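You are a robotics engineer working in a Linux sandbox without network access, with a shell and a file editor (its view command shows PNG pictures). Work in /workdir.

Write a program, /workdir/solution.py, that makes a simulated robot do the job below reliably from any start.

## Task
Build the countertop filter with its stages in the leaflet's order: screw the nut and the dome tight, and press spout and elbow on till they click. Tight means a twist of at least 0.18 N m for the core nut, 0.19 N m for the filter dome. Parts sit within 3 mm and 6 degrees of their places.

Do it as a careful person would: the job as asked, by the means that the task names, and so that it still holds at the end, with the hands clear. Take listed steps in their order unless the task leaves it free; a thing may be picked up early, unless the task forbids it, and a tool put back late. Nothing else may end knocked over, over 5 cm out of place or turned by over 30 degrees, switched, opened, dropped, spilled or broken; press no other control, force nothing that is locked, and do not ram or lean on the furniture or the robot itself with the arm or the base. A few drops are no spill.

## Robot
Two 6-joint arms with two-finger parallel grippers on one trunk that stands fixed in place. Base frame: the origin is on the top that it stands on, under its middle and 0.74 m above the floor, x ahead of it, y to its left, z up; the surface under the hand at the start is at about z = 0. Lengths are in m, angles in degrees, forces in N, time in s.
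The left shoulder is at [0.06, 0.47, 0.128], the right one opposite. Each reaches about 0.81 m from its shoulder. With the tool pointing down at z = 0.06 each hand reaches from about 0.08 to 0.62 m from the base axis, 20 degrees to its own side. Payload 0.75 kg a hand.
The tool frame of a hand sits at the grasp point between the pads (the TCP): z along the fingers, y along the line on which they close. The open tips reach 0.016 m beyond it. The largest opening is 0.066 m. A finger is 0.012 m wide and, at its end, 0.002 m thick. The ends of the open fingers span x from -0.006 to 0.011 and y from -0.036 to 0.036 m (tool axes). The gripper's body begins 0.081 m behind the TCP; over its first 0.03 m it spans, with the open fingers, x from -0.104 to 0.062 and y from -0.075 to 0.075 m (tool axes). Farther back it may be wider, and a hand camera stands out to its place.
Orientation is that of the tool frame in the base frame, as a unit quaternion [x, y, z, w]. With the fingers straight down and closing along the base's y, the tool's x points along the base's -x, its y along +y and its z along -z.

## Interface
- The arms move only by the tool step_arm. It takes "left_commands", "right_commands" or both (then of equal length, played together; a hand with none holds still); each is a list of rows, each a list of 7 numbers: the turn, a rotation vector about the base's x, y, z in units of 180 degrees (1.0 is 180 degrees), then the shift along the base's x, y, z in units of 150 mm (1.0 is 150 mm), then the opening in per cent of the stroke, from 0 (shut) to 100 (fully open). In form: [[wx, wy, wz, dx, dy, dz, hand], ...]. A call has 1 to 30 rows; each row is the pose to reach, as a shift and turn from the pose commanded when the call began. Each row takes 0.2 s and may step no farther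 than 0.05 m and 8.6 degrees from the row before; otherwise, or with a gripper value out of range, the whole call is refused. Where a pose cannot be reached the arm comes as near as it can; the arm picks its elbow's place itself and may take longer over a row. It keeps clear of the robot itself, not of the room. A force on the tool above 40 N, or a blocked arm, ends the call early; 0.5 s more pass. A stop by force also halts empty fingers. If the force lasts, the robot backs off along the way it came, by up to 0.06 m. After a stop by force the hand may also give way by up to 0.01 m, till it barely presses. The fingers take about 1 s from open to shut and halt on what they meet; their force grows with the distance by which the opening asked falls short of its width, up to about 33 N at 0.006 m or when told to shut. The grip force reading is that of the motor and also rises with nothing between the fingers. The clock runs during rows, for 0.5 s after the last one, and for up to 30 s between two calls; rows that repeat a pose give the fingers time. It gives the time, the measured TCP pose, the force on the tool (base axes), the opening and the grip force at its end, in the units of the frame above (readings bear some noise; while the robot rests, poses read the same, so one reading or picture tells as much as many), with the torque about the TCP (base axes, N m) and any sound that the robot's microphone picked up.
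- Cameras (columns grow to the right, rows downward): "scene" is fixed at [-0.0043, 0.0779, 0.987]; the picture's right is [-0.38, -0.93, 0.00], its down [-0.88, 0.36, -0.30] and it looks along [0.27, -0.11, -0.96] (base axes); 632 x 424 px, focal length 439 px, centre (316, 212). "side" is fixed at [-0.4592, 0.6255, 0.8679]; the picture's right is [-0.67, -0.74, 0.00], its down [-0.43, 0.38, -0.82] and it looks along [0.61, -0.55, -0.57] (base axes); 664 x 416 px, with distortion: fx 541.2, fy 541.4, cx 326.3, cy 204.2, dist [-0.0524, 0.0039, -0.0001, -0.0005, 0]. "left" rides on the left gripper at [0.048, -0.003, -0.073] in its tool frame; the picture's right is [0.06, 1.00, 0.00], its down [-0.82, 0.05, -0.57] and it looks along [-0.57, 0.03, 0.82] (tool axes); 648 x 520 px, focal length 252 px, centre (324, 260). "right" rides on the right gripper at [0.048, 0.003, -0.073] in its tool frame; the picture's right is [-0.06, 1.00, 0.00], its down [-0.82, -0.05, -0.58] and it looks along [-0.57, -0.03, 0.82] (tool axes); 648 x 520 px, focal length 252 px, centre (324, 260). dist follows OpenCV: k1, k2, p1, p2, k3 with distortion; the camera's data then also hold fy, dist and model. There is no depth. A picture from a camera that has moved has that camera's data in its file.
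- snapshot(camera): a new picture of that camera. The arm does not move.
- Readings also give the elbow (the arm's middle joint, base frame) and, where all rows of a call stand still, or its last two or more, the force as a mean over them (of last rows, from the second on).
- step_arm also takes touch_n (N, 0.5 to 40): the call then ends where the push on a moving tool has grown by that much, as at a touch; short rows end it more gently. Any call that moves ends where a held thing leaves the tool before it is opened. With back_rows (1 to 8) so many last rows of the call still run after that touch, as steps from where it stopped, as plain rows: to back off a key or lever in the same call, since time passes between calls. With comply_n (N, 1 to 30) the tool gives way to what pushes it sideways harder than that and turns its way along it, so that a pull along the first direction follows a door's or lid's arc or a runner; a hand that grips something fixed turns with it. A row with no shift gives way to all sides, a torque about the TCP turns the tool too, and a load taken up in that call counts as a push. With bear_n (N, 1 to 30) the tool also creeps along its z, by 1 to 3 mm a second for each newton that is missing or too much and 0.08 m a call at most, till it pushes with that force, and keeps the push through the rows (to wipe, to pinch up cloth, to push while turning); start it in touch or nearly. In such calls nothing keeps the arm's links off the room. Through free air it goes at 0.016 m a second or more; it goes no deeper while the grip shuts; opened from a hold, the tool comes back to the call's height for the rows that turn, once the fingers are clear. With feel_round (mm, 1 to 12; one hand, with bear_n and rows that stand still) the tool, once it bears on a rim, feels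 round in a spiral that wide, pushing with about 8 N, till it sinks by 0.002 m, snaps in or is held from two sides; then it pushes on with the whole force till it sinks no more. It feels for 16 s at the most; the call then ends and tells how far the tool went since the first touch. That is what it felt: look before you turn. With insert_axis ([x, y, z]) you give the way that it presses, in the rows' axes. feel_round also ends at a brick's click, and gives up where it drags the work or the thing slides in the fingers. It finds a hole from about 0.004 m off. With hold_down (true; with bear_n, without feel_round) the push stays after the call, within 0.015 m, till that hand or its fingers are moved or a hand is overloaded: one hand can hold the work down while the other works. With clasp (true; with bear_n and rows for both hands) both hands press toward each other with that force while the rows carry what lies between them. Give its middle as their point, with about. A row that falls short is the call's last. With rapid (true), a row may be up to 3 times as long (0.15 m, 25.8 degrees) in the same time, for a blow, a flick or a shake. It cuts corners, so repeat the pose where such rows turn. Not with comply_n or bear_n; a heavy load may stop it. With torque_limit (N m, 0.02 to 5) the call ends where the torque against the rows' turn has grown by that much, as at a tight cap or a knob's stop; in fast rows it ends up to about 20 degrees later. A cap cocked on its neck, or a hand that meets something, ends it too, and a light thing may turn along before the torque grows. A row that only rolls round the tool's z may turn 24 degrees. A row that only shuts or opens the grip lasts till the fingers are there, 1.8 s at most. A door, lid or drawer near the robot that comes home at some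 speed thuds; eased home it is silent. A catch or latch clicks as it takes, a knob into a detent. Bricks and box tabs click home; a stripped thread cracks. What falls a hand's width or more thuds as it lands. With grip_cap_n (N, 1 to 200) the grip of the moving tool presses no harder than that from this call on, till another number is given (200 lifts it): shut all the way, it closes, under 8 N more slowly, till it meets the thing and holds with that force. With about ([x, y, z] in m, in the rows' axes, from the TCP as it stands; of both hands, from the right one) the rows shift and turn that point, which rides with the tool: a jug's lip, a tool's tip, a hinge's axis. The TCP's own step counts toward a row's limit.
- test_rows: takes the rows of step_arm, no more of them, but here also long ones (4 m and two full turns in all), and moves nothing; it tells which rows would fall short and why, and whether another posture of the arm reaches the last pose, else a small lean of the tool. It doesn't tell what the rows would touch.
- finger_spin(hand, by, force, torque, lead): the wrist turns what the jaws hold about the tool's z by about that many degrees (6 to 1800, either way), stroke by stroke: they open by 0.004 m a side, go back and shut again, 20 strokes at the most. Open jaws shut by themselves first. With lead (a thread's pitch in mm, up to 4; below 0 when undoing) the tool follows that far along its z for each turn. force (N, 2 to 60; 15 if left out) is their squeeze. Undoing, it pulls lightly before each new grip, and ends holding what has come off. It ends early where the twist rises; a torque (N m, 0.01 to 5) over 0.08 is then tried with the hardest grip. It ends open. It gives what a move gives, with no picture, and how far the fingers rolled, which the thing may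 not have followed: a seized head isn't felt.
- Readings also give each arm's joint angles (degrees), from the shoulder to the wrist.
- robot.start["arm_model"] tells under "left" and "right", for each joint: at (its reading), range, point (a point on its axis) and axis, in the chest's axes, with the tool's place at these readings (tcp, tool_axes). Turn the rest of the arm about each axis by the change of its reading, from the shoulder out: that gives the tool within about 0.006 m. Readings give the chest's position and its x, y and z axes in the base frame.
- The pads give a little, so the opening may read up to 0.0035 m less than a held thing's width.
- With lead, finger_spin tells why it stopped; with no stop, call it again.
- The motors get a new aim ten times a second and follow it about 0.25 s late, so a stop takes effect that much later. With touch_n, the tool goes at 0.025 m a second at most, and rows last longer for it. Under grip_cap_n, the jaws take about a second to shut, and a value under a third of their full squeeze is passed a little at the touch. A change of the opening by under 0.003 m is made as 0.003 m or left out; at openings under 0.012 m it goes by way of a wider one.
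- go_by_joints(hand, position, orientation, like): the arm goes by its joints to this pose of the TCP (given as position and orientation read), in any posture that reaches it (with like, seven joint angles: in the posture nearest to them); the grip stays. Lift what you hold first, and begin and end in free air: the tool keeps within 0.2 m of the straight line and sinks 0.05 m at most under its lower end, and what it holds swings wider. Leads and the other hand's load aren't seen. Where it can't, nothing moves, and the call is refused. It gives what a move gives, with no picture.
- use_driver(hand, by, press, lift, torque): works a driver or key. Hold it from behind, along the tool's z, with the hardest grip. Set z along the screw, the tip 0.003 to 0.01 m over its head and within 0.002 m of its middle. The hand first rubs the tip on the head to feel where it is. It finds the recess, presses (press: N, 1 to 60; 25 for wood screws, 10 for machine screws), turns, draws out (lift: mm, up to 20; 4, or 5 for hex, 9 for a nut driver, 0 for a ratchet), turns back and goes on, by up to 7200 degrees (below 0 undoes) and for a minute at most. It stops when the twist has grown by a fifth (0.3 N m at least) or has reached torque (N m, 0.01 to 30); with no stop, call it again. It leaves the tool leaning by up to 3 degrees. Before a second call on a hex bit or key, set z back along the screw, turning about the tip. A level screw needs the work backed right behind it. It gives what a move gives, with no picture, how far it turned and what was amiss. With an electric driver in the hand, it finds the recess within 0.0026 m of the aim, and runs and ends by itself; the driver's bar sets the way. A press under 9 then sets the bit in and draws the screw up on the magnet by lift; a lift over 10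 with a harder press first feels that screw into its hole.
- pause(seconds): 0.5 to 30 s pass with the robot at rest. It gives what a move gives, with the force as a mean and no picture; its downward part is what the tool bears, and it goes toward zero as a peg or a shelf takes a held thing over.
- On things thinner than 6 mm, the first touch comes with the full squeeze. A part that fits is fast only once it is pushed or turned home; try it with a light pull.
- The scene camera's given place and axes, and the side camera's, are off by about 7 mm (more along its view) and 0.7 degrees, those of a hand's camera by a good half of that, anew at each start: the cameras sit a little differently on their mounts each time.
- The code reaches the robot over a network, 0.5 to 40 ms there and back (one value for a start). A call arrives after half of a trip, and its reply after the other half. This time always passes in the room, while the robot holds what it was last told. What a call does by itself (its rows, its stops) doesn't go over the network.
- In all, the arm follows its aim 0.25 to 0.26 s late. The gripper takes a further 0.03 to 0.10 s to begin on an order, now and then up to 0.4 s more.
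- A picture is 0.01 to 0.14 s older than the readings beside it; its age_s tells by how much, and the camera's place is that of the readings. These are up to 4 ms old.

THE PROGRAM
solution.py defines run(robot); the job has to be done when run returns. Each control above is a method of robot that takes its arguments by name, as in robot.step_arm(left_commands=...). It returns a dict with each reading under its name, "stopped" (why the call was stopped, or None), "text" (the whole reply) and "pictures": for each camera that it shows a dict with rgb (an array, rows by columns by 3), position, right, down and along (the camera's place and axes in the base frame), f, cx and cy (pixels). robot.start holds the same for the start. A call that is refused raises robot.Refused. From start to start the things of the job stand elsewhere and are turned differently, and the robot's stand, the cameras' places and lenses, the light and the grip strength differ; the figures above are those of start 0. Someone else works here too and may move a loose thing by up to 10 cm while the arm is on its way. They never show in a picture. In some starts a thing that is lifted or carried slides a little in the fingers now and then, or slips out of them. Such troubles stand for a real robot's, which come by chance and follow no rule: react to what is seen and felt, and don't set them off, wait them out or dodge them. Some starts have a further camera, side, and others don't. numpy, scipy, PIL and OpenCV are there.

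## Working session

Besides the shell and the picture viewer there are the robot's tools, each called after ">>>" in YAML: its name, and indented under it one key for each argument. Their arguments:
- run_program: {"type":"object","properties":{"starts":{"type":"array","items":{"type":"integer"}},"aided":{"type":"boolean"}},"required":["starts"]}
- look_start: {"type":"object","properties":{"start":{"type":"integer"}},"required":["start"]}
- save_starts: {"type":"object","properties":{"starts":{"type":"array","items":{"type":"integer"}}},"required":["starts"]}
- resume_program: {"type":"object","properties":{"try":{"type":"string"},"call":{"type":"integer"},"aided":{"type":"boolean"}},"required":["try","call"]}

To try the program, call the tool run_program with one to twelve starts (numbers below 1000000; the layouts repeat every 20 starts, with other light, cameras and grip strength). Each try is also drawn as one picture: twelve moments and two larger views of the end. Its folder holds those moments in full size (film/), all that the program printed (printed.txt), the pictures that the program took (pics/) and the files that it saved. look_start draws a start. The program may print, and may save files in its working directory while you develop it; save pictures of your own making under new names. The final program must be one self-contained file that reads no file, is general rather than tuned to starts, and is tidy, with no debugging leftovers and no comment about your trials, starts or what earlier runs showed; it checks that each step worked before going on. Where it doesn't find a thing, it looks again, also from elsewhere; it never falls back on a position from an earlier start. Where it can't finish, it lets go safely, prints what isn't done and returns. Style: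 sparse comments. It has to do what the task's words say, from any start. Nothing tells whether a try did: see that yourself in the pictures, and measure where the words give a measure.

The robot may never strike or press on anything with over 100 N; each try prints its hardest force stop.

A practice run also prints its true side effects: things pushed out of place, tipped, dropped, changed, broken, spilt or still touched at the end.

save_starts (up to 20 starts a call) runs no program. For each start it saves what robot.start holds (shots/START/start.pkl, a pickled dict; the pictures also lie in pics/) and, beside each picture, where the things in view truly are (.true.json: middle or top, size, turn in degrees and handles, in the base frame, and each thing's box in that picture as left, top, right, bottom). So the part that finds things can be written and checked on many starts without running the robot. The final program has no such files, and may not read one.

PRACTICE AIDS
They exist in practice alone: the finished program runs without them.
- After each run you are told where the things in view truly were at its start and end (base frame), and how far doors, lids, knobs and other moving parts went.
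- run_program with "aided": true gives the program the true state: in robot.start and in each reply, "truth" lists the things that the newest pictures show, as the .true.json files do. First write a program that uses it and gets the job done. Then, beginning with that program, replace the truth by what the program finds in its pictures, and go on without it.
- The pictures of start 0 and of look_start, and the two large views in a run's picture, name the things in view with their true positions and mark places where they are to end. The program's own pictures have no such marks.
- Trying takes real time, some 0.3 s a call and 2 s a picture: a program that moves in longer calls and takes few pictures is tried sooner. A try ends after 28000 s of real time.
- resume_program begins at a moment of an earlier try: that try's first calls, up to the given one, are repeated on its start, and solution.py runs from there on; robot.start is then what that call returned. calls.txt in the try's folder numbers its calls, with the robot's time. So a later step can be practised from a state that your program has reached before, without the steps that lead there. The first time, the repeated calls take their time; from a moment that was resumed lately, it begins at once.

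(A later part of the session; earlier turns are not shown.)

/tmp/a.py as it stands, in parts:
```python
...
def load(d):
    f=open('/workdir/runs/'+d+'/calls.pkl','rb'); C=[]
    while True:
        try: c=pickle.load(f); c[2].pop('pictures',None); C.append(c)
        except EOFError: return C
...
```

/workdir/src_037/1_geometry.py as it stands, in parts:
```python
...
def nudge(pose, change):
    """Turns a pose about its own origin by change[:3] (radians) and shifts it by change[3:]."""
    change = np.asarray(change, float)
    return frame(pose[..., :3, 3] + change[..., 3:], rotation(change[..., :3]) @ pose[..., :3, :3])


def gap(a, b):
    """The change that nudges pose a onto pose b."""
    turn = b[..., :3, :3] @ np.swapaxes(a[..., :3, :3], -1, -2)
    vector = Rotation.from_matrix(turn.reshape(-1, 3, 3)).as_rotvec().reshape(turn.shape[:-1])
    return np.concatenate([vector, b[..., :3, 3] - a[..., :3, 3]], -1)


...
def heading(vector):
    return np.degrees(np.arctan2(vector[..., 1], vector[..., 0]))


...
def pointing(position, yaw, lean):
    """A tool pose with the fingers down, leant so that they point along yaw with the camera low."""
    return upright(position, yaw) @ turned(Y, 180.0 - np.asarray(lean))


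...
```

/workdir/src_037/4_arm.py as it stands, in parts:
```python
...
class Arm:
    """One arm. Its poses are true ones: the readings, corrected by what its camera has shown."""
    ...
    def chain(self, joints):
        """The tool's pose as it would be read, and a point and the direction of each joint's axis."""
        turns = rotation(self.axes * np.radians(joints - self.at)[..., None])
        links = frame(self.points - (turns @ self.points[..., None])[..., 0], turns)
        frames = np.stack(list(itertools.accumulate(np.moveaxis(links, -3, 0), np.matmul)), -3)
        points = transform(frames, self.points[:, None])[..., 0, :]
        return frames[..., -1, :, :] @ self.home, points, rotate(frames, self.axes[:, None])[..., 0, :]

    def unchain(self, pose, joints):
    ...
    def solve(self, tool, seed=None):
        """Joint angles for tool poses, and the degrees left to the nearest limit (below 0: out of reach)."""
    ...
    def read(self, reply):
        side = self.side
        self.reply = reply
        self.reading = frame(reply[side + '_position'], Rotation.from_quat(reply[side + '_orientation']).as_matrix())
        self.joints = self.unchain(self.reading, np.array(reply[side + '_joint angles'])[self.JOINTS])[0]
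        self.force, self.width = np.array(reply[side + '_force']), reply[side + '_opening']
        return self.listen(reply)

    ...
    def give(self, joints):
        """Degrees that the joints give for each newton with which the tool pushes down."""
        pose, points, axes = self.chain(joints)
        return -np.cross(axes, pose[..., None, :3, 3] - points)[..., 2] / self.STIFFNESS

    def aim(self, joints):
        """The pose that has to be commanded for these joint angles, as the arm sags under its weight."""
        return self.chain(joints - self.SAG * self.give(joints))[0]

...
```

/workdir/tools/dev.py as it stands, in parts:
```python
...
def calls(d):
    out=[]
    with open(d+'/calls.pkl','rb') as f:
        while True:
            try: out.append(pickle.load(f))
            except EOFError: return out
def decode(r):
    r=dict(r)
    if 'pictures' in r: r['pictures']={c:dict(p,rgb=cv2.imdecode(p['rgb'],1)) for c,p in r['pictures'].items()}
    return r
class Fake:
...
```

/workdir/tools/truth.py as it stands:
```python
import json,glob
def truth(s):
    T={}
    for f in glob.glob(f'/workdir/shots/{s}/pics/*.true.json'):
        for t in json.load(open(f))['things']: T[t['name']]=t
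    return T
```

```bash
cd /workdir; ls -t tools | head -8; cat tools/dev.py | head -60; cat exp/f2.py exp/f4.py; cat tools/sim.py | head -120
```

```text
strokes.py
st1.py
sim.py
k11.py
k10.py
k9.py
k8.py
k7.py
import glob,pickle,json,time,sys,os
for _f in sorted(glob.glob('/workdir/src/[1-9]_*.py')): exec(compile(open(_f).read(),_f,'exec'))
exec(open("/workdir/src/0_dev.txt").read()); DEV["out"]="/workdir/v"
exec(open('/workdir/tools/truth.py').read())
def draw(v,shape=None,pose=None,fit=None,sc=2,crop=None,pad=25,size=None):
    im=np.clip(v.image[...,::-1],0,255).astype(np.uint8); im=im.copy(); im[~v.free]//=2
    if fit is not None and id(v) in getattr(fit,'marks',{}): px,off,g=fit.marks[id(v)]; good=(np.abs(off)<1)&(g>0.034)
    elif shape is not None:
        P,a,seen=outline(shape.edges,inverse(v.place)@pose); px=v.pixels(P)[seen]; good=np.ones(len(px),bool)
    else: px=np.zeros((0,2)); good=[]
    H,W=v.free.shape
    if crop=='auto':
        crop=(0,0,W,H) if not len(px) else (int(np.clip(px[:,0].min()-pad,0,W-10)),int(np.clip(px[:,1].min()-pad,0,H-10)),int(np.clip(px[:,0].max()+pad,10,W)),int(np.clip(px[:,1].max()+pad,10,H)))
    if crop is None: crop=(0,0,W,H)
    im=im[crop[1]:crop[3],crop[0]:crop[2]]
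    if size: sc=size/max(im.shape[:2])
    im=cv2.resize(im,None,fx=sc,fy=sc,interpolation=cv2.INTER_CUBIC)
    for p,gd in zip(px,good): cv2.circle(im,tuple(map(int,((p-crop[:2]+0.5)*sc-0.5).round())),1,(0,255,0) if gd else (0,0,255),-1)
    return im
def grid(ims,cols,out='/workdir/v/a.png',labels=None):
    h=max(i.shape[0] for i in ims); w=max(i.shape[1] for i in ims)
    M=np.zeros(((len(ims)+cols-1)//cols*h,cols*w,3),np.uint8)
    for k,i in enumerate(ims):
        M[k//cols*h:k//cols*h+i.shape[0],k%cols*w:k%cols*w+i.shape[1]]=i
        if labels: cv2.putText(M,str(labels[k]),(k%cols*w+2,k//cols*h+12),0,0.42,(0,255,255),1)
    cv2.imwrite(out,M)
def loadlog(d): return pickle.load(open(d+'/log.pkl','rb'))
def calls(d):
    out=[]
    with open(d+'/calls.pkl','rb') as f:
        while True:
            try: out.append(pickle.load(f))
            except EOFError: return out
def decode(r):
    r=dict(r)
    if 'pictures' in r: r['pictures']={c:dict(p,rgb=cv2.imdecode(p['rgb'],1)) for c,p in r['pictures'].items()}
    return r
class Fake:
    class Refused(Exception): pass
    def __init__(s,start): s.start=start
class Replay:
    class Refused(Exception): pass
    class End(BaseException): pass
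    def __init__(s,d):
        s.L=calls(d); s.start=decode(s.L[0][2]); s.i=0
    def __getattr__(s,name):
        def call(**k):
            s.i+=1; DEV['n']=s.i
            if s.i>=len(s.L): raise Replay.End()
            if s.L[s.i][0]!=name: print('mismatch',s.i,name,s.L[s.i][0]); raise Replay.End()
            return decode(s.L[s.i][2])
        return call
def replay(d,f=None):
    os.system('rm -rf /workdir/v/log.txt /workdir/v/fits'); import traceback
    try: (f or run)(Replay(d))
    except (Exception,Replay.End):
        tb=sys.exc_info()[2]; traceback.print_exc(limit=-1); fr=[]
        while tb: fr.append(tb.tb_frame); tb=tb.tb_next
        return {x.f_code.co_name:x.f_locals for x in fr}
def scatter(series,title='',size=(400,300)):
_run0 = run
def run(robot):
    global ATTEMPTS
    s = layout(robot); log('layout', s)
    if s not in FULL: PARTS[:] = [DOME, SPOUT, ELBOW]
    ATTEMPTS = 3
    try: _run0(robot)
    except Exception:
        import traceback; log(traceback.format_exc()); print('CRASH', traceback.format_exc(limit=-1)[-300:])
FULL = ()
def truly(*a): pass
_run0 = run
def run(robot):
    try: _run0(robot)
    except Exception:
        import traceback; log(traceback.format_exc()); print('CRASH', traceback.format_exc(limit=-1)[-300:])
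# crude dry run: ideal robot with backlash, vision stubbed; only to catch exceptions and bad plans
exec(open('/workdir/tools/dev.py').read())
import traceback
st0=pickle.load(open('/workdir/shots/0/start.pkl','rb'))
PIC={c:dict(p) for c,p in st0['pictures'].items()}
class Sim:
    class Refused(Exception): pass
    def __init__(s,start):
        s.start=start; s.A={h:Arm(Fake(start),h) for h in('left','right')}
        s.cmd={h:frame(a.reading[:3,3]+0.008*Z,np.diag([-1.,1,-1])) for h,a in s.A.items()}; s.q={h:a.joints for h,a in s.A.items()}; s.qc=dict(s.q); s.w={h:0.066 for h in s.A}; s.t=0; s.text=''
    def reply(s):
        r=dict(t=s.t,stopped='the torque grew' if 'torque' in s.text else None,text=s.text); s.text=''
        for h,a in s.A.items():
            P=a.chain(s.q[h])[0]; j=np.zeros(7); j[a.JOINTS]=s.q[h]
            r.update({h+'_position':P[:3,3],h+'_orientation':Rotation.from_matrix(P[:3,:3]).as_quat(),h+'_joint angles':j,h+'_force':[0,0,0],h+'_ft_torque':[0,0,0],h+'_opening':s.w[h],h+'_gripper_force':0})
        DEV['t']=float(s.t); DEV['n']+=1
        return r
    def step_arm(s,**k):
        for h,a in s.A.items():
            rows=k.get(h+'_commands')
            if rows is None: continue
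            assert len(rows)<=30; P0=s.cmd[h]; prev=P0
            for r in np.array(rows):
                P=nudge(P0,np.r_[r[:3]*np.pi,r[3:6]*0.15]); g=gap(prev,P); prev=P
                if np.linalg.norm(g[3:])>0.05 or np.degrees(np.linalg.norm(g[:3]))>(24 if angle(unit(g[:3]),P[:3,2])%180<1 or angle(unit(g[:3]),-P[:3,2])<1 else 8.6): print('REFUSED',g); raise s.Refused('step')
                s.qc[h]=a.unchain(P,s.qc[h])[0]; qs=s.qc[h]+a.SAG*a.give(s.qc[h]); s.q[h]=np.clip(s.q[h],qs-a.SLACK,qs+a.SLACK)
                assert 0<=r[6]<=100.001
                s.w[h]=r[6]/100*0.066 if r[6]>0 else NOW[0].width-0.001; s.t+=0.2
            s.cmd[h]=P; s.t+=0.6
            if 'torque_limit' in k:
                s.strokes=getattr(s,'strokes',0)+1
                if s.strokes>2: s.text='torque'; JOB[0].mounted[NOW[0]]=NOW[0].seat
                if s.strokes>3: s.strokes=0
            if NOW[0] is ELBOW and not JOB[0].held and abs(rows[-1][6]-100*6/66)<0.1 and len(rows)==1: s.press=1
            elif getattr(s,'press',0) and a.chain(s.q[h])[0][2,3]<0.082: s.text='heard: snap'; s.press=0
            if NOW[0] in (SPOUT,ELBOW) and JOB[0].held and (JOB[0].firm or NOW[0] is SPOUT) and a.chain(s.q[h])[0][2,3]+JOB[0].grasp[2,3]*0 and (JOB[0].arms[h].tool_at(s.q[h])@JOB[0].grasp)[2,3]<0.0295 and np.linalg.norm((JOB[0].arms[h].tool_at(s.q[h])@JOB[0].grasp-JOB[0].base@NOW[0].seat)[:2,3])<0.01: s.text='heard: snap'
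        return s.reply()
    def finger_spin(s,**k): s.t+=20; s.text=SPUN; return s.reply()
    def pause(s,**k): return s.reply()
    def snapshot(s,camera):
        p=dict(PIC[camera])
        if camera in s.A:
            a=s.A[camera]; C=a.chain(s.q[camera])[0]@a.given_mount; p.update(position=C[:3,3],right=C[:3,0],down=C[:3,1],along=C[:3,2])
        return dict(pictures={camera:p},text='',stopped=None)
SPUN='the twist rose to 0.3 N m'
NOW=[SEAL]; JOB=[None]; TR={}
class Fit:
    def __init__(s,views,shape,start,sigma,prior=None,**k):
        s.pose=start; s.quality=.9; s.count=150; s.colour=.8; s.information=np.diag(spread(.1,.3)**-2.)
def search(views,shape,guess,sigma,count=0): return [guess]
def match(views,shape,poses,*a): return np.zeros(len(poses)) if shape is UPPER_SPOUT else -np.linalg.norm(gap(poses,JOB[0].base@SPOUT.seat if SPOUT in JOB[0].mounted else TR[SPOUT]),axis=1)
def scan(view,shape,low,high,height,yaws,step,keep=4):
    for p in PARTS:
        if shape is p.shape or (p is SPOUT and shape is SOCKET): return [(0.6,TR[p])]
    return [(0.6,TR['base'])]
def note(*a): pass
def fit_spout(seen,shape,stances): return (JOB[0].where(SPOUT) if SPOUT in JOB[0].mounted else TR[SPOUT]),1
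def truly(*a): pass
def checkpoint(job,tag,**k): log('=====',tag)
Arm.find_mount=lambda s: True
_pick=Job.pick
def pick(s,arm,part): NOW[0]=part; JOB[0]=s; return _pick(s,arm,part)
Job.pick=pick
_ct=Job.come_to
def come_to(s,*a): s.again=NOW[0] is SPOUT; return _ct(s,*a)
Job.come_to=come_to
for a in sys.argv[1:]:
    if a.endswith('.py'): exec(open(a).read())
for s in [int(a) for a in sys.argv[1:] if a.isdigit()] or range(20):
    T=truth(s); os.system('rm -f /workdir/v/log.txt'); DEV['n']=0; NOW[0]=SEAL
    TR['base']=upright(T['filter base']['centre'][:2]+[0],T['filter base']['yaw'])
    for p in PARTS:
        t=T.get(p.name) or dict(centre=[0.42,0.19,0],yaw=0)
        TR[p]=upright(t['centre'][:2]+[p.rests],t['yaw'])@frame(0.0256*Y if p is SPOUT else 0.009*X if p is ELBOW else ORIGIN)
    t0=time.time(); sim=Sim(pickle.load(open('/workdir/shots/%d/start.pkl'%s,'rb')))
    try: run(sim)
    except Exception: traceback.print_exc(limit=-3)
    L=open('/workdir/v/log.txt').read().split('\n'); os.system('cp /workdir/v/log.txt /workdir/v/sim%d.txt'%s)
    tight=[l[:4]+l.split('margin')[1].split()[0] for l in L if 'margin -' in l]+['D'+L[k+1][:3]+':'+L[k+1].split()[-1] for k,l in enumerate(L) if 'detour' in l]; plans=[l.split()[-1] for l in L if ' plan ' in l]
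    print(s,'calls',DEV['n'],'t %.0f'%sim.t,'cpu %.0f'%(time.time()-t0),'tight',tight,'plans',' '.join(plans[-2:]),[l[10:] for l in L if 'TROUBLE' in l][:3],flush=True)
```

```bash
cd /workdir; cat > tools/abs1.py <<'E'
exec(open('/workdir/tools/dev.py').read())
np.set_printoptions(precision=1,suppress=True,linewidth=220)
def series(d,side='right'):
    L=calls(d); a=Arm(Fake(decode(L[0][2])),side); cmd=a.aim(a.joints); out=[]
    for n,(name,k,r) in enumerate(L):
        if name!='step_arm' or side+'_commands' not in k: continue
        rows=np.array(k[side+'_commands']); before=a.joints.copy(); c0=cmd
        a.read(r); last=rows[-1]
        cmd=nudge(cmd,np.r_[last[:3]*np.pi,last[3:6]*0.15]); reset='now the measured' in r['text']
        if reset: cmd=a.reading
        q=a.unchain(cmd,a.joints)[0]
        out.append(dict(n=n,k=k,r=r,before=before,joints=a.joints.copy(),cmd=cmd,reset=reset,rows=rows,off=gap(a.aim(a.joints),cmd),
                        dq=q+a.SAG*a.give(a.joints)-a.joints,move=gap(a.chain(before)[0],a.reading),w=a.width))
    return out
if __name__=='__main__':
    d='/workdir/runs/'+sys.argv[1]; lo,hi=int(sys.argv[2]),int(sys.argv[3])
    for e in series(d):
        if lo<=e['n']<=hi: print(e['n'],len(e['rows']),'R' if e['reset'] else ' ','cmd',150*e['rows'][-1,3:6],'mv',1000*e['move'][3:],'off',1000*e['off'][3:],'dq',np.round(e['dq'],2).tolist(),'j5 %.0f w%.0f'%(e['joints'][5],1000*e['w']))
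E
python3 tools/abs1.py 037_start50 480 556
```

```text
480 4   cmd [-0.3  0.6 -4.8] mv [-0.2  1.3 -4.4] off [ -2.2   1.  -14.3] dq [-0.3, -0.27, 3.3, 1.63, -3.64, -0.98] j5 6 w57
481 3   cmd [ 3.7 -3.5 -2.4] mv [ 0.1  0.  -0. ] off [  1.4  -2.5 -16.8] dq [-0.93, -0.28, 3.77, 1.83, -3.97, -0.86] j5 5 w57
482 2   cmd [0. 0. 0.] mv [ 0.  0. -0.] off [  1.4  -2.5 -16.8] dq [-0.93, -0.28, 3.77, 1.83, -3.97, -0.86] j5 5 w57
483 1   cmd [0. 0. 0.] mv [-0.3  0.  -0.2] off [  1.7  -2.5 -16.6] dq [-0.91, -0.21, 3.62, 1.71, -3.83, -0.82] j5 5 w66
485 6   cmd [ 1.8  2.9 -3.9] mv [ 0.2  1.  -8.1] off [  3.5  -0.3 -11.6] dq [-0.89, -0.83, 3.68, 1.41, -3.87, -0.27] j5 5 w66
486 2   cmd [-2.7  0.3  4.2] mv [-0.2  0.5  1. ] off [ 1.  -0.5 -8.4] dq [-0.56, -1.74, 4.6, 1.1, -4.44, -0.12] j5 5 w66
487 8   cmd [-0. -0. -0.] mv [-0.7  1.9 -4.4] off [ 1.6 -2.5 -4.1] dq [-0.05, -0.04, 0.82, -0.67, -0.41, -0.06] j5 -165 w66
488 2   cmd [ 0.1  0.3 -1.4] mv [ 2.9 -4.1  6.8] off [ -1.1   2.  -12.2] dq [0.75, 0.97, 0.67, -1.34, -0.52, 1.23] j5 -166 w66
489 2   cmd [-1.4  2.4 -3.6] mv [ 0.5  2.4 -3.4] off [ -3.    1.9 -12.5] dq [0.82, 0.64, 1.28, -1.08, -0.81, 1.07] j5 -165 w66
490 2   cmd [-4.1 -3.   8.3] mv [-2.8 -0.8 -0.6] off [-4.3 -0.2 -3.5] dq [0.75, -0.68, 1.79, -0.95, -0.92, 0.91] j5 -164 w66
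491 2   cmd [ 2.7 -0.2 -4.2] mv [-0.5 -0.9 -1.4] off [-1.1  0.4 -6.2] dq [0.47, 0.06, 1.08, -0.89, -0.8, 0.79] j5 -164 w66
492 1   cmd [0. 0. 0.] mv [0.2 0.2 0.1] off [-1.3  0.2 -6.3] dq [0.45, 0.07, 1.08, -0.82, -0.71, 0.77] j5 -164 w57
493 5   cmd [ -0.3  -0.6 -13.3] mv [ 0.  -0.1 -0.1] off [ -1.6  -0.2 -19.5] dq [0.45, 1.29, 1.54, -0.83, -0.64, 0.78] j5 -164 w57
494 15   cmd [0. 0. 0.] mv [-7.4 -0.2 -3.4] off [  5.7  -0.1 -15.9] dq [0.22, 0.43, 2.3, -1.92, -2.82, 1.54] j5 164 w56
495 2   cmd [ 0.4  0.5 13.1] mv [0.3 0.3 0.2] off [ 5.8  0.2 -3. ] dq [0.16, -0.71, 1.78, -1.73, -2.72, 0.92] j5 165 w56
496 1   cmd [0. 0. 0.] mv [ 3.5  0.6 -0.6] off [ 2.3 -0.5 -2.6] dq [0.3, -0.82, 1.87, -1.39, -2.09, 0.96] j5 165 w66
498 2   cmd [-7.6  2.1  9.7] mv [-0.1  0.4  0.3] off [-5.3  1.2  6.7] dq [1.05, -1.87, 1.86, -1.24, -1.59, 1.41] j5 165 w66
499 2   cmd [-3.7  2.   8.4] mv [-2.1 -0.7  0.6] off [-6.9  4.  14.6] dq [1.31, -2.14, 0.83, -1.05, -1.2, 1.08] j5 166 w66
500 2   cmd [-2.9  1.7  4.7] mv [-2.9  1.   1.5] off [-6.8  4.7 17.8] dq [1.3, -2.56, 0.93, -0.93, -1.65, 0.6] j5 166 w66
501 2   cmd [-0.3 -0.4 -0. ] mv [0.5 2.  1.3] off [-7.6  2.3 16.4] dq [1.24, -3.05, 2.0, -0.99, -2.03, 0.52] j5 166 w66
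502 2   cmd [-0.5 -0.8 -0.1] mv [-0.1  0.1  0.2] off [-8.   1.5 16.1] dq [1.21, -3.21, 2.3, -0.94, -2.07, 0.51] j5 165 w66
503 2   cmd [ 3.8 -3.9 -0. ] mv [-0.9 -1.  -0.1] off [-3.4 -1.4 16.2] dq [0.57, -3.01, 1.94, -0.9, -1.8, 0.71] j5 165 w66
504 2   cmd [-1.9  3.1 -4.1] mv [ 0.1  0.1 -0. ] off [-5.4  1.6 12.1] dq [0.99, -2.32, 1.58, -0.98, -1.62, 0.85] j5 165 w66
505 15   cmd [-0. -0. -0.] mv [-7.   3.5 16.6] off [ 1.8 -1.7 -4.5] dq [0.1, -0.12, 1.05, -0.94, -0.8, 0.24] j5 -164 w66
506 3   cmd [ 10.8  -3.9 -19. ] mv [ 9.8 -5.4 -9.7] off [  2.7  -0.3 -13.8] dq [0.06, 1.24, 0.55, -0.82, -0.46, 0.68] j5 -166 w66
507 2   cmd [-6.1  4.6 -5.2] mv [-0.7  0.1 -5.6] off [ -2.8   4.2 -13.4] dq [0.92, 1.14, 0.62, -0.98, -0.72, 0.95] j5 -165 w66
508 2   cmd [-1.2  1.4  0. ] mv [-1.4  1.7 -0.1] off [ -2.5   3.9 -13.3] dq [0.87, 1.13, 0.63, -0.97, -0.7, 0.79] j5 -165 w66
509 2   cmd [ 1.7 -2.8  4.1] mv [ 0.4 -0.2  1.2] off [ -1.2   1.3 -10.4] dq [0.58, 0.34, 1.4, -0.98, -1.17, 0.88] j5 -165 w66
510 1   cmd [0. 0. 0.] mv [-0.2 -0.8  0.7] off [ -1.    2.1 -11. ] dq [0.62, 0.54, 1.2, -0.98, -1.16, 0.55] j5 -165 w0
512 2   cmd [0. 0. 0.] mv [ 0.   0.1 -0. ] off [ -1.   2. -11.] dq [0.61, 0.51, 1.23, -0.98, -1.18, 0.54] j5 -165 w0
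513 1   cmd [0. 0. 0.] mv [-6.1  4.9  0.4] off [  5.1  -2.9 -11.5] dq [-0.04, 0.51, 1.3, -1.59, -1.1, 0.71] j5 -165 w30
514 5   cmd [ 2.9 -1.1 40.7] mv [ 4.9 -2.  41.9] off [  3.6  -1.2 -12.6] dq [-0.03, 0.54, 1.55, -1.01, -0.95, 0.5] j5 -165 w30
515 19   cmd [ -17.5 -244.3   94.6] mv [ -12.1 -243.2   97.2] off [ -1.   -2.3 -10.3] dq [-1.03, -0.56, 2.71, 1.28, -1.39, 0.22] j5 -78 w30
516 18   cmd [-147.1 -146.   -41.1] mv [-148.1 -148.1  -36. ] off [ -1.3  -1.  -12.5] dq [-2.03, -1.55, 3.24, 1.11, -2.45, -0.65] j5 9 w30
518 16   cmd [133.3 315.5  21.5] mv [131.8 311.8  12.5] off [ 1.1  3.9 -9.9] dq [-0.55, -0.48, 2.9, 1.73, -3.71, -0.9] j5 4 w30
520 6   cmd [ 56.3  74.5 -70.3] mv [ 56.8  72.3 -71.2] off [ -0.    5.3 -12. ] dq [-0.24, -0.03, 2.76, 1.81, -4.03, -0.74] j5 5 w66
523 7   cmd [ 16.2  13.7 -48. ] mv [ 13.9  19.8 -46.5] off [  2.2  -0.9 -13.1] dq [-0.69, -2.4, 7.02, 1.21, -5.4, 0.17] j5 4 w66
524 2   cmd [-2.7 -3.8  9.1] mv [-1.1 -1.3 -1.9] off [ 0.6 -3.5 -2. ] dq [-0.74, -3.92, 7.59, 1.22, -5.5, -0.02] j5 4 w66
525 2   cmd [-1.5  2.7 -4.6] mv [-1.  -1.2  4.8] off [  0.1   0.5 -11.3] dq [-0.4, -3.13, 7.97, 1.1, -6.29, 0.11] j5 4 w66
526 8   cmd [-0. -0. -0.] mv [-2.1  2.2 -6.5] off [ 2.1 -1.9 -5. ] dq [0.08, -0.22, 1.31, -1.04, -0.93, 0.12] j5 -165 w66
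527 2   cmd [ 1.7  0.6 -1.2] mv [ 5.8 -4.3  7.3] off [ -1.9   3.2 -13.4] dq [0.72, 0.99, 0.78, -0.99, -0.55, 0.44] j5 -165 w66
528 2   cmd [-4.3  0.7  5.3] mv [-1.9  2.3 -5.6] off [-4.4  1.5 -2.5] dq [0.8, -0.48, 1.35, -0.94, -0.59, 1.08] j5 -165 w66
529 2   cmd [-0.9  0.3 -0. ] mv [-0.5  0.1  0.3] off [-4.7  1.7 -2.8] dq [0.87, -0.68, 1.78, -1.0, -0.91, 0.88] j5 -165 w66
530 2   cmd [ 3.3 -0.7 -6.5] mv [-0.8  0.  -1.7] off [-0.6  1.  -7.6] dq [0.48, 0.31, 0.91, -1.01, -0.61, 0.69] j5 -165 w66
531 1   cmd [0. 0. 0.] mv [ 0.1 -0.2  3.1] off [ -0.7   1.2 -10.7] dq [0.48, 0.17, 1.76, -0.95, -1.23, 0.79] j5 -165 w57
532 5   cmd [ -0.   -0.2 -14.5] mv [ 0.2  0.  -0.1] off [ -0.9   1.1 -25.1] dq [0.5, 1.73, 1.7, -0.99, -0.74, 0.71] j5 -165 w57
533 29 R cmd [0. 0. 0.] mv [ 2.6 -1.3 -3.9] off [  0.2   0.3 -11.1] dq [0.0, 1.01, 0.32, 0.0, 0.0, 0.0] j5 110 w57
534 2   cmd [-0.2 -0.3 11.1] mv [ 0.8 -0.2  0.3] off [-0.8  0.2 -0.3] dq [0.06, -0.77, 1.52, 0.05, -0.98, 0.98] j5 110 w57
535 1   cmd [0. 0. 0.] mv [-0.2  1.   7.4] off [-0.5 -0.6 -7.7] dq [0.08, -0.71, 2.89, -0.24, -1.53, 1.04] j5 109 w66
537 2   cmd [-1.7  0.   1.7] mv [-1.5  1.6 -2.6] off [-0.7 -2.3 -3.6] dq [0.03, -0.68, 1.94, -0.36, -0.74, 1.25] j5 109 w66
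538 2   cmd [ 2.8 -4.1 -0.1] mv [-0.6 -1.6 -0.6] off [ 2.6 -4.9 -3. ] dq [-0.42, -0.5, 1.48, -0.36, -0.47, 1.06] j5 109 w66
539 2   cmd [2.2 0.2 3.9] mv [ 0.6 -0.8  3. ] off [ 4.3 -3.8 -2.1] dq [-0.55, -0.35, 1.05, -0.18, -0.66, 1.12] j5 109 w66
540 2   cmd [  1.6   0.2 -12.4] mv [ 0.9 -1.2 -0.2] off [  5.   -2.4 -14.2] dq [-0.45, 1.1, 0.76, -0.35, -0.48, 1.65] j5 109 w66
541 2   cmd [0.5 0.6 0. ] mv [1.3 1.1 0. ] off [  4.2  -2.9 -14.2] dq [-0.46, 0.43, 2.01, -0.22, -1.16, 1.79] j5 109 w66
542 2   cmd [-7.5  1.8  9.1] mv [-0.8 -1.  -1.7] off [-2.5 -0.1 -3.4] dq [0.31, -0.47, 1.53, -0.32, -0.59, 1.54] j5 110 w66
543 2   cmd [ 3.9 -1.5 -4.5] mv [ 0.3  0.9 -2.5] off [ 1.  -2.6 -5.5] dq [-0.22, 0.12, 0.84, -0.11, -0.07, 1.35] j5 110 w66
544 1   cmd [0. 0. 0.] mv [-0.5 -0.5  3.8] off [ 1.6 -2.  -9.2] dq [-0.15, -0.1, 1.99, -0.35, -1.05, 1.44] j5 110 w57
545 6   cmd [  0.1  -0.1 -19.2] mv [-0.1 -0.1 -0.3] off [  1.8  -2.  -28.1] dq [-0.13, 2.21, 1.43, -0.43, -0.16, 1.37] j5 110 w57
546 21 R cmd [0. 0. 0.] mv [-0.1  0.   0.1] off [  0.3   0.3 -11.2] dq [0.0, 1.01, 0.33, 0.0, 0.0, 0.0] j5 112 w57
547 2   cmd [-0.3 -0.3 11.2] mv [-0.4 -0.6  0.4] off [ 0.4  0.6 -0.4] dq [-0.05, -0.08, 0.22, 0.15, -0.36, 0.65] j5 111 w57
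548 1   cmd [0. 0. 0.] mv [1.1 1.6 1.5] off [-0.7 -1.  -1.9] dq [-0.06, -0.03, 0.43, 0.15, 0.08, 0.99] j5 111 w66
550 2   cmd [-1.8 -2.1  0.7] mv [-1.5 -2.   3. ] off [-0.9 -1.1 -4.2] dq [-0.03, -0.49, 1.71, 0.1, -0.81, 0.93] j5 111 w66
551 2   cmd [  1.    1.2 -19.3] mv [-1.1 -1.3 -9. ] off [  1.1   1.3 -14.4] dq [-0.06, 1.65, -0.2, 0.16, 0.12, 0.96] j5 111 w66
552 2   cmd [-0.7  4.3  3.1] mv [0.7 2.1 2.6] off [ -0.3   3.6 -14. ] dq [0.27, 1.84, -0.65, -0.02, 0.2, 1.17] j5 111 w66
553 2   cmd [ 1.9 -3.   4.5] mv [ 0.6 -0.3  2.6] off [  1.    0.9 -12. ] dq [0.0, 0.77, 0.93, -0.08, -0.72, 0.94] j5 111 w66
554 5   cmd [-0. -0. -0.] mv [-2.9  1.6  1.6] off [  4.   -0.6 -13.5] dq [0.2, -2.44, 7.2, -1.67, -5.48, 0.25] j5 1 w66
555 7   cmd [ 1.6 -2.1  6. ] mv [ 3.2 -0.8 -2.5] off [ 1.9 -2.5 -6. ] dq [0.24, -1.18, 3.28, -1.56, -3.55, 1.8] j5 -1 w66
556 5   cmd [ -7.9 -11.7  45.9] mv [ -8.1 -11.5  41.4] off [ 2.7 -1.9 -1. ] dq [0.26, -1.68, 3.22, -1.63, -3.72, 1.85] j5 -1 w66
```

```bash
cd /workdir; grep -n -A16 "def cap_shape\|def dome_shape\|def nut_shape" src/2_shapes.py | head -70; cat > tools/reach1.py <<'E'
exec(open('/workdir/tools/dev.py').read())
np.set_printoptions(precision=1,suppress=True,linewidth=220)
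for s in range(20):
    T=truth(s); st=pickle.load(open('/workdir/shots/%d/start.pkl'%s,'rb')); b=np.array(T['filter base']['centre'][:2]+[0])
    o=[]
    for side in ('right','left'):
        a=Arm(Fake(st),side); zs=np.arange(0.18,0.30,0.005)
        j,room=a.solve(pointing(b+zs[:,None]*Z,heading(b-a.shoulder),0))
        o.append('%s top %.0f j2 %.0f j4 %.0f'%(side,1000*zs[room>0].max() if (room>0).any() else 0,j[8,2],j[8,4]))
    print(s,1000*b[:2],'yaw %.0f'%T['filter base']['yaw'],o)
print(a.limits)
E
python3 tools/reach1.py
```

```text
106:def nut_shape():
107-    shape = Shape().rim(0.014 * Z, 0.01385, 48).rim(0.014 * Z, 0.0041, 24).rim(0.0042 * Z, 0.01385, 36, wall=1)
108-    return shape.fill('yellow', 0, 0.014, 0.0135)
109-
110-
111-SLAB_TOP, BOSS_TOP, STUD_TOP, COLLAR_TOP, NIPPLE_TOP = 0.024, 0.038, 0.164, 0.0294, 0.0433
112-OUTLET, INLET = np.array([0.062, -0.02, 0]), np.array([-0.062, 0.02, 0])
113-
114-
115-def base_shape():
116-    shape, fillet, corner = Shape(), 0.0026, 0.0257
117-    centres = np.array([[1, 1, 0], [-1, 1, 0], [-1, -1, 0], [1, -1, 0]]) * [0.085 - corner, 0.06 - corner, 0]
118-    for k, centre in enumerate(centres):
119-        side = np.linspace(centre, centres[(k + 1) % 4], 14 if k % 2 else 24)
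120-        a = np.radians(90 * k + np.r_[np.linspace(10, 80, 6), np.full(len(side), 90)])
121-        out = np.c_[np.cos(a), np.sin(a), 0 * a]
122-        points = np.r_[np.tile(centre, (6, 1)), side] + (corner - fillet) * out
--
140:def dome_shape():
141-    shape = Shape(0.0004).lathe([(0.029, 0), (0.029, 0.0175)], 42).rim(0.0175 * Z, 0.0253, 36)
142-    shape.paint('blue', 0.009 * Z + 0.029 * spokes(Z, 16), spokes(Z, 16))
143-    shape.lathe([(0.0289, 0.1448), (0.0289, 0.1592), (0.0254, 0.163)], 42).fill('blue', 0.1448, 0.163, 0.0254)
144-    return shape.bar(np.linspace(0.03 * Z, 0.135 * Z, 12), 0.0289)
145-
146-
147:def cap_shape():
148-    """The top of the dome, which shows more clearly than its glass."""
149-    shape = Shape(0.0004).rim(0.1608 * Z, 0.0283, 48).rim(0.1448 * Z, 0.0283, 48, wall=1)
150-    return shape.fill('blue', 0.1448, 0.1608, 0.0254)
151-
152-
153-def hook_shape():
154-    """The top of the spout, which reaches along -y."""
155-    a = np.radians(np.linspace(0, 180, 24))[:, None]
156-    bend = 0.1106 * Z + 0.0282 * (np.sin(a) * Z + (np.cos(a) - 1) * Y)
157-    line = np.r_[bend, np.linspace(bend[-1], bend[-1] * Y + 0.097 * Z, 4)[1:]]
158-    shape, joints = Shape().bar(line, 0.0046), line[[1, 5, 9, 13, 17, 21, -1]]
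159-    shape.solids = [(a, b, 0.0047) for a, b in zip(joints, joints[1:])]
160-    return shape
161-
162-
163-def stem_shape(height):
0 [240. -61.] yaw 132 ['right top 295 j2 68 j4 95', 'left top 0 j2 30 j4 108']
1 [ 337. -115.] yaw -154 ['right top 295 j2 67 j4 95', 'left top 0 j2 30 j4 104']
2 [182. -33.] yaw -22 ['right top 295 j2 65 j4 95', 'left top 240 j2 34 j4 108']
3 [214.  47.] yaw -37 ['right top 200 j2 -11 j4 130', 'left top 295 j2 67 j4 95']
4 [355. -42.] yaw 96 ['right top 235 j2 32 j4 109', 'left top 0 j2 30 j4 107']
5 [255. -70.] yaw 84 ['right top 295 j2 68 j4 94', 'left top 0 j2 30 j4 108']
6 [306. -59.] yaw -97 ['right top 295 j2 56 j4 99', 'left top 0 j2 30 j4 107']
7 [221. -39.] yaw -111 ['right top 295 j2 63 j4 96', 'left top 215 j2 35 j4 107']
8 [226. -62.] yaw 5 ['right top 295 j2 70 j4 94', 'left top 0 j2 30 j4 108']
9 [300. -57.] yaw 130 ['right top 295 j2 56 j4 99', 'left top 0 j2 30 j4 107']
10 [366. -62.] yaw 30 ['right top 255 j2 39 j4 106', 'left top 0 j2 30 j4 106']
11 [312. -46.] yaw 148 ['right top 280 j2 49 j4 102', 'left top 0 j2 30 j4 108']
12 [256.  -6.] yaw -46 ['right top 265 j2 43 j4 104', 'left top 245 j2 36 j4 107']
13 [358. -57.] yaw 40 ['right top 255 j2 40 j4 105', 'left top 0 j2 30 j4 106']
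14 [243. -50.] yaw 59 ['right top 295 j2 64 j4 96', 'left top 0 j2 30 j4 108']
15 [291. -82.] yaw 159 ['right top 295 j2 66 j4 95', 'left top 0 j2 30 j4 107']
16 [375. -56.] yaw 97 ['right top 235 j2 31 j4 109', 'left top 0 j2 30 j4 106']
17 [339. -41.] yaw 165 ['right top 250 j2 38 j4 106', 'left top 0 j2 30 j4 107']
18 [300. -54.] yaw -54 ['right top 295 j2 55 j4 99', 'left top 0 j2 30 j4 107']
19 [307. -66.] yaw -154 ['right top 295 j2 58 j4 98', 'left top 0 j2 30 j4 107']
[[-175.  175.]
 [-104.   70.]
 [   2.  178.]
 [-175.  175.]
 [-105.  126.]
 [-175.  175.]]
```

```bash
cd /workdir; python3 tools/abs1.py 037_start40 543 590; ls runs/037_start40/fits | awk -F_ '$1>=540 && $1<=600' | tr '\n' ' '; ls runs/037_start50/fits | awk -F_ '$1>=480 && $1<=550' | tr '\n' ' '
```

```text
544 5   cmd [ 6.   4.6 -2.6] mv [ 1.2  4.2 -7.5] off [ 2.2  0.5 -8.5] dq [0.25, 1.04, 0.05, -1.09, -0.13, 0.85] j5 7 w66
545 2   cmd [-1.7 -3.9  6.9] mv [-0.6 -1.3  0.3] off [ 1.1 -2.1 -1.8] dq [0.24, -0.4, 0.94, -1.05, -0.69, 0.83] j5 7 w66
546 2   cmd [-0.7  3.3 -3.1] mv [ 0.1 -0.   0.1] off [ 0.2  1.2 -5. ] dq [0.57, 0.38, 0.39, -1.2, -0.65, 1.02] j5 7 w66
547 8   cmd [-0. -0. -0.] mv [3.5 1.4 4.1] off [-3.2 -0.1 -9.2] dq [-0.04, -0.99, 3.24, 0.93, -3.27, -0.68] j5 -163 w66
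548 2   cmd [-2.3 -3.1 -0.3] mv [-6.1  0.2 -5.3] off [ 0.6 -3.5 -4.2] dq [-0.8, -1.83, 3.55, 1.24, -3.45, -0.25] j5 -165 w66
549 2   cmd [ 2.6 -1.2  0. ] mv [ 2.3 -0.6 -0.8] off [ 0.8 -4.2 -3.4] dq [-0.82, -2.0, 3.64, 1.14, -3.48, 0.44] j5 -164 w66
550 2   cmd [-1.2  2.3 -3.5] mv [-0.2 -0.3 -0. ] off [-0.1 -1.6 -6.8] dq [-0.49, -1.33, 3.32, 0.96, -3.51, 0.18] j5 -164 w66
551 1   cmd [0. 0. 0.] mv [ 1.3 -0.9  0.3] off [-1.4 -0.7 -7.1] dq [-0.33, -1.32, 3.36, 1.05, -3.64, 0.12] j5 -164 w56
552 5   cmd [ -0.5  -1.3 -11.1] mv [ 0.   0.  -0.1] off [ -1.9  -1.9 -18.1] dq [-0.33, -0.26, 3.87, 1.02, -3.59, -0.03] j5 -164 w56
553 15   cmd [0. 0. 0.] mv [-0.3 -0.1 -4.3] off [ -1.6  -1.9 -13.8] dq [-0.64, 0.12, 2.48, 1.66, -2.01, 0.1] j5 165 w56
554 2   cmd [ 0.5  1.4 11. ] mv [0.  0.  0.1] off [-1.1 -0.6 -2.9] dq [-0.67, -1.02, 2.11, 1.76, -2.28, 0.05] j5 165 w56
555 1   cmd [0. 0. 0.] mv [-1.9 -0.8  0.2] off [ 0.8  0.2 -3. ] dq [-0.63, -0.9, 1.96, 1.25, -2.52, -0.03] j5 165 w66
557 2   cmd [ 4.4 -2.1 13.9] mv [ 2.2 -1.3  9.6] off [ 3.  -0.4  1.3] dq [-0.96, -1.27, 1.7, 1.31, -2.42, -0.54] j5 165 w66
558 2   cmd [  1.6   3.6 -13.2] mv [ 1.7  3.3 -1.6] off [  2.9  -0.1 -10.5] dq [-0.93, 0.13, 1.85, 1.34, -2.23, -0.45] j5 165 w66
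559 2   cmd [-1.7 -1.7 -0.2] mv [-0.4 -1.4 -0.5] off [  1.7  -0.4 -10. ] dq [-0.94, -0.19, 2.25, 1.64, -2.5, -0.66] j5 165 w66
560 2   cmd [-6.2 -0.3 -4. ] mv [-1.   0.2 -0.6] off [ -3.5  -0.9 -13.4] dq [-0.22, -0.21, 2.9, 1.32, -2.51, -0.07] j5 165 w66
561 2   cmd [ 3.7 -0.6  6.8] mv [ 0.9  0.6 -0.3] off [-0.7 -2.1 -6.3] dq [-0.62, -0.89, 2.56, 1.33, -2.31, -0.42] j5 165 w66
562 15   cmd [-0. -0. -0.] mv [ 1.8 -2.5  2.5] off [-2.5  0.4 -8.8] dq [-0.04, -0.9, 3.03, 0.82, -3.28, -0.84] j5 -165 w66
563 2   cmd [-5.1  1.   0.4] mv [-4.3  3.  -4. ] off [-3.4 -1.7 -4.4] dq [-0.08, -1.89, 3.67, 0.88, -3.66, 0.36] j5 -165 w66
564 2   cmd [ 5.3 -2.9  0. ] mv [ 0.5  0.  -0.9] off [ 1.4 -4.7 -3.5] dq [-0.88, -2.08, 3.77, 1.07, -3.58, 0.01] j5 -164 w66
565 2   cmd [ 1.1 -1.4 -0. ] mv [ 1.4 -1.9  1.3] off [ 1.1 -4.1 -4.8] dq [-0.75, -1.88, 3.72, 0.91, -3.58, -0.15] j5 -164 w66
566 2   cmd [-1.2  2.2 -3.5] mv [-0.3 -0.4 -1.3] off [ 0.3 -1.5 -6.9] dq [-0.39, -1.15, 3.05, 0.63, -3.25, 0.09] j5 -164 w66
567 1   cmd [0. 0. 0.] mv [-0.9  0.7 -0. ] off [ 1.2 -2.2 -6.9] dq [-0.53, -1.2, 3.14, 0.63, -3.27, 0.1] j5 -164 w57
568 5   cmd [ -0.5  -1.3 -11.1] mv [ 0.1  0.  -0.1] off [  0.6  -3.5 -17.9] dq [-0.51, -0.16, 3.67, 0.59, -3.22, 0.12] j5 -164 w57
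569 29   cmd [0. 0. 0.] mv [-0.3 -0.8 -4.7] off [  0.9  -2.8 -13.2] dq [-0.73, 0.21, 2.22, 1.09, -1.77, 0.31] j5 165 w56
570 2   cmd [ 0.6  1.4 11. ] mv [-0.  -0.   0.1] off [ 1.5 -1.4 -2.3] dq [-0.8, -0.84, 1.72, 1.25, -1.89, 0.07] j5 165 w56
571 1   cmd [0. 0. 0.] mv [-1.3 -0.4 -0.3] off [ 2.8 -1.  -2. ] dq [-0.8, -0.92, 1.78, 0.94, -2.24, 0.09] j5 165 w66
573 2   cmd [ 7.5 -0.5  4.4] mv [ 1.8 -1.4  0.5] off [ 8.5 -0.1  2. ] dq [-1.38, -0.92, 1.04, 0.87, -2.34, -0.33] j5 165 w66
574 2   cmd [ 2.4  0.8 16.5] mv [12.9  0.3 17. ] off [-1.9  0.7  1.2] dq [-0.42, -1.62, 2.25, 1.55, -2.8, -0.45] j5 164 w66
575 3   cmd [-14.8   4.2 -24.4] mv [-2.8  2.1 -5.6] off [-14.    2.7 -17.6] dq [0.83, 0.16, 3.14, 2.13, -2.38, -0.31] j5 164 w66
576 2   cmd [-7.2 -0.4 -5.3] mv [-0.8 -2.1 -4.1] off [-20.4   4.4 -18.7] dq [1.49, 0.08, 3.5, 2.56, -2.58, -0.07] j5 164 w66
577 2   cmd [-6.9  0.5 10.1] mv [-1.2 -1.5 -0.8] off [-26.2   6.4  -7.6] dq [2.07, -1.1, 3.17, 3.02, -2.46, -0.23] j5 165 w66
578 2   cmd [-3.8  6.5 -6.8] mv [-0.1  0.5  0.1] off [-29.9  12.4 -14.6] dq [2.65, 0.47, 2.19, 3.36, -2.22, -0.6] j5 164 w66
579 2   cmd [ 3.5 -4.6  3.5] mv [ 0.2  0.5 -0. ] off [-26.6   7.3 -11.1] dq [2.09, -0.44, 2.86, 3.19, -2.15, -0.17] j5 164 w66
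580 15   cmd [-0. -0. -0.] mv [-24.4   5.8  -2.7] off [-2.2  1.5 -8.2] dq [0.04, -0.84, 2.85, 0.67, -3.47, -0.66] j5 -165 w66
581 3   cmd [21.  -5.8  3.6] mv [17.  -1.4 -0.2] off [ 1.8 -2.9 -4.6] dq [-0.76, -1.67, 3.39, 0.91, -3.56, -0.23] j5 -166 w66
582 2   cmd [ 1.5 -1.6  0. ] mv [ 1.6 -1.4 -0.6] off [ 1.7 -3.1 -4. ] dq [-0.77, -1.74, 3.39, 0.91, -3.54, 0.34] j5 -166 w66
583 2   cmd [0.7 1.6 6.4] mv [-0.2 -0.5  1.3] off [ 2.7 -1.   1.1] dq [-0.74, -1.87, 2.64, 0.86, -3.41, 0.21] j5 -166 w66
584 2   cmd [ 1.  -0.1  0.7] mv [0.5 0.3 1.4] off [ 3.2 -1.4  0.3] dq [-0.88, -1.83, 2.73, 1.01, -3.44, 0.18] j5 -166 w66
585 2   cmd [-2.9  1.  -7. ] mv [0.8 1.1 0.1] off [-0.6 -1.4 -6.9] dq [-0.42, -1.15, 3.06, 0.93, -3.15, -0.14] j5 -166 w66
586 1   cmd [0. 0. 0.] mv [ 2.8 -3.9  0.7] off [-3.4  2.5 -7.5] dq [-0.05, -1.1, 3.11, 1.31, -3.89, -0.16] j5 -166 w0
588 2   cmd [0. 0. 0.] mv [0. 0. 0.] off [-3.4  2.5 -7.5] dq [-0.05, -1.1, 3.11, 1.31, -3.89, -0.16] j5 -166 w0
589 1   cmd [0. 0. 0.] mv [-8.7  4.9  0.2] off [ 5.3 -2.4 -7.7] dq [-1.02, -0.98, 2.97, 0.62, -3.42, -0.06] j5 -166 w30
590 6   cmd [ 0.5  1.1 41.5] mv [ 3.6 -2.5 42.4] off [ 2.6  2.  -8.6] dq [-0.66, -0.54, 2.48, 1.02, -3.2, 0.03] j5 -166 w30
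543_base.jpg 543_seated.jpg 556_base.jpg 556_seated.jpg 572_base.jpg 572_seated.jpg 595_base.jpg 595_seated.jpg 597_base.jpg 597_seated.jpg 598_base.jpg 598_seated.jpg 484_base.jpg 484_seated.jpg 497_base.jpg 497_seated.jpg 519_base.jpg 519_seated.jpg 521_base.jpg 521_seated.jpg 522_base.jpg 522_seated.jpg 536_base.jpg 536_seated.jpg 549_base.jpg 549_seated.jpg 
```

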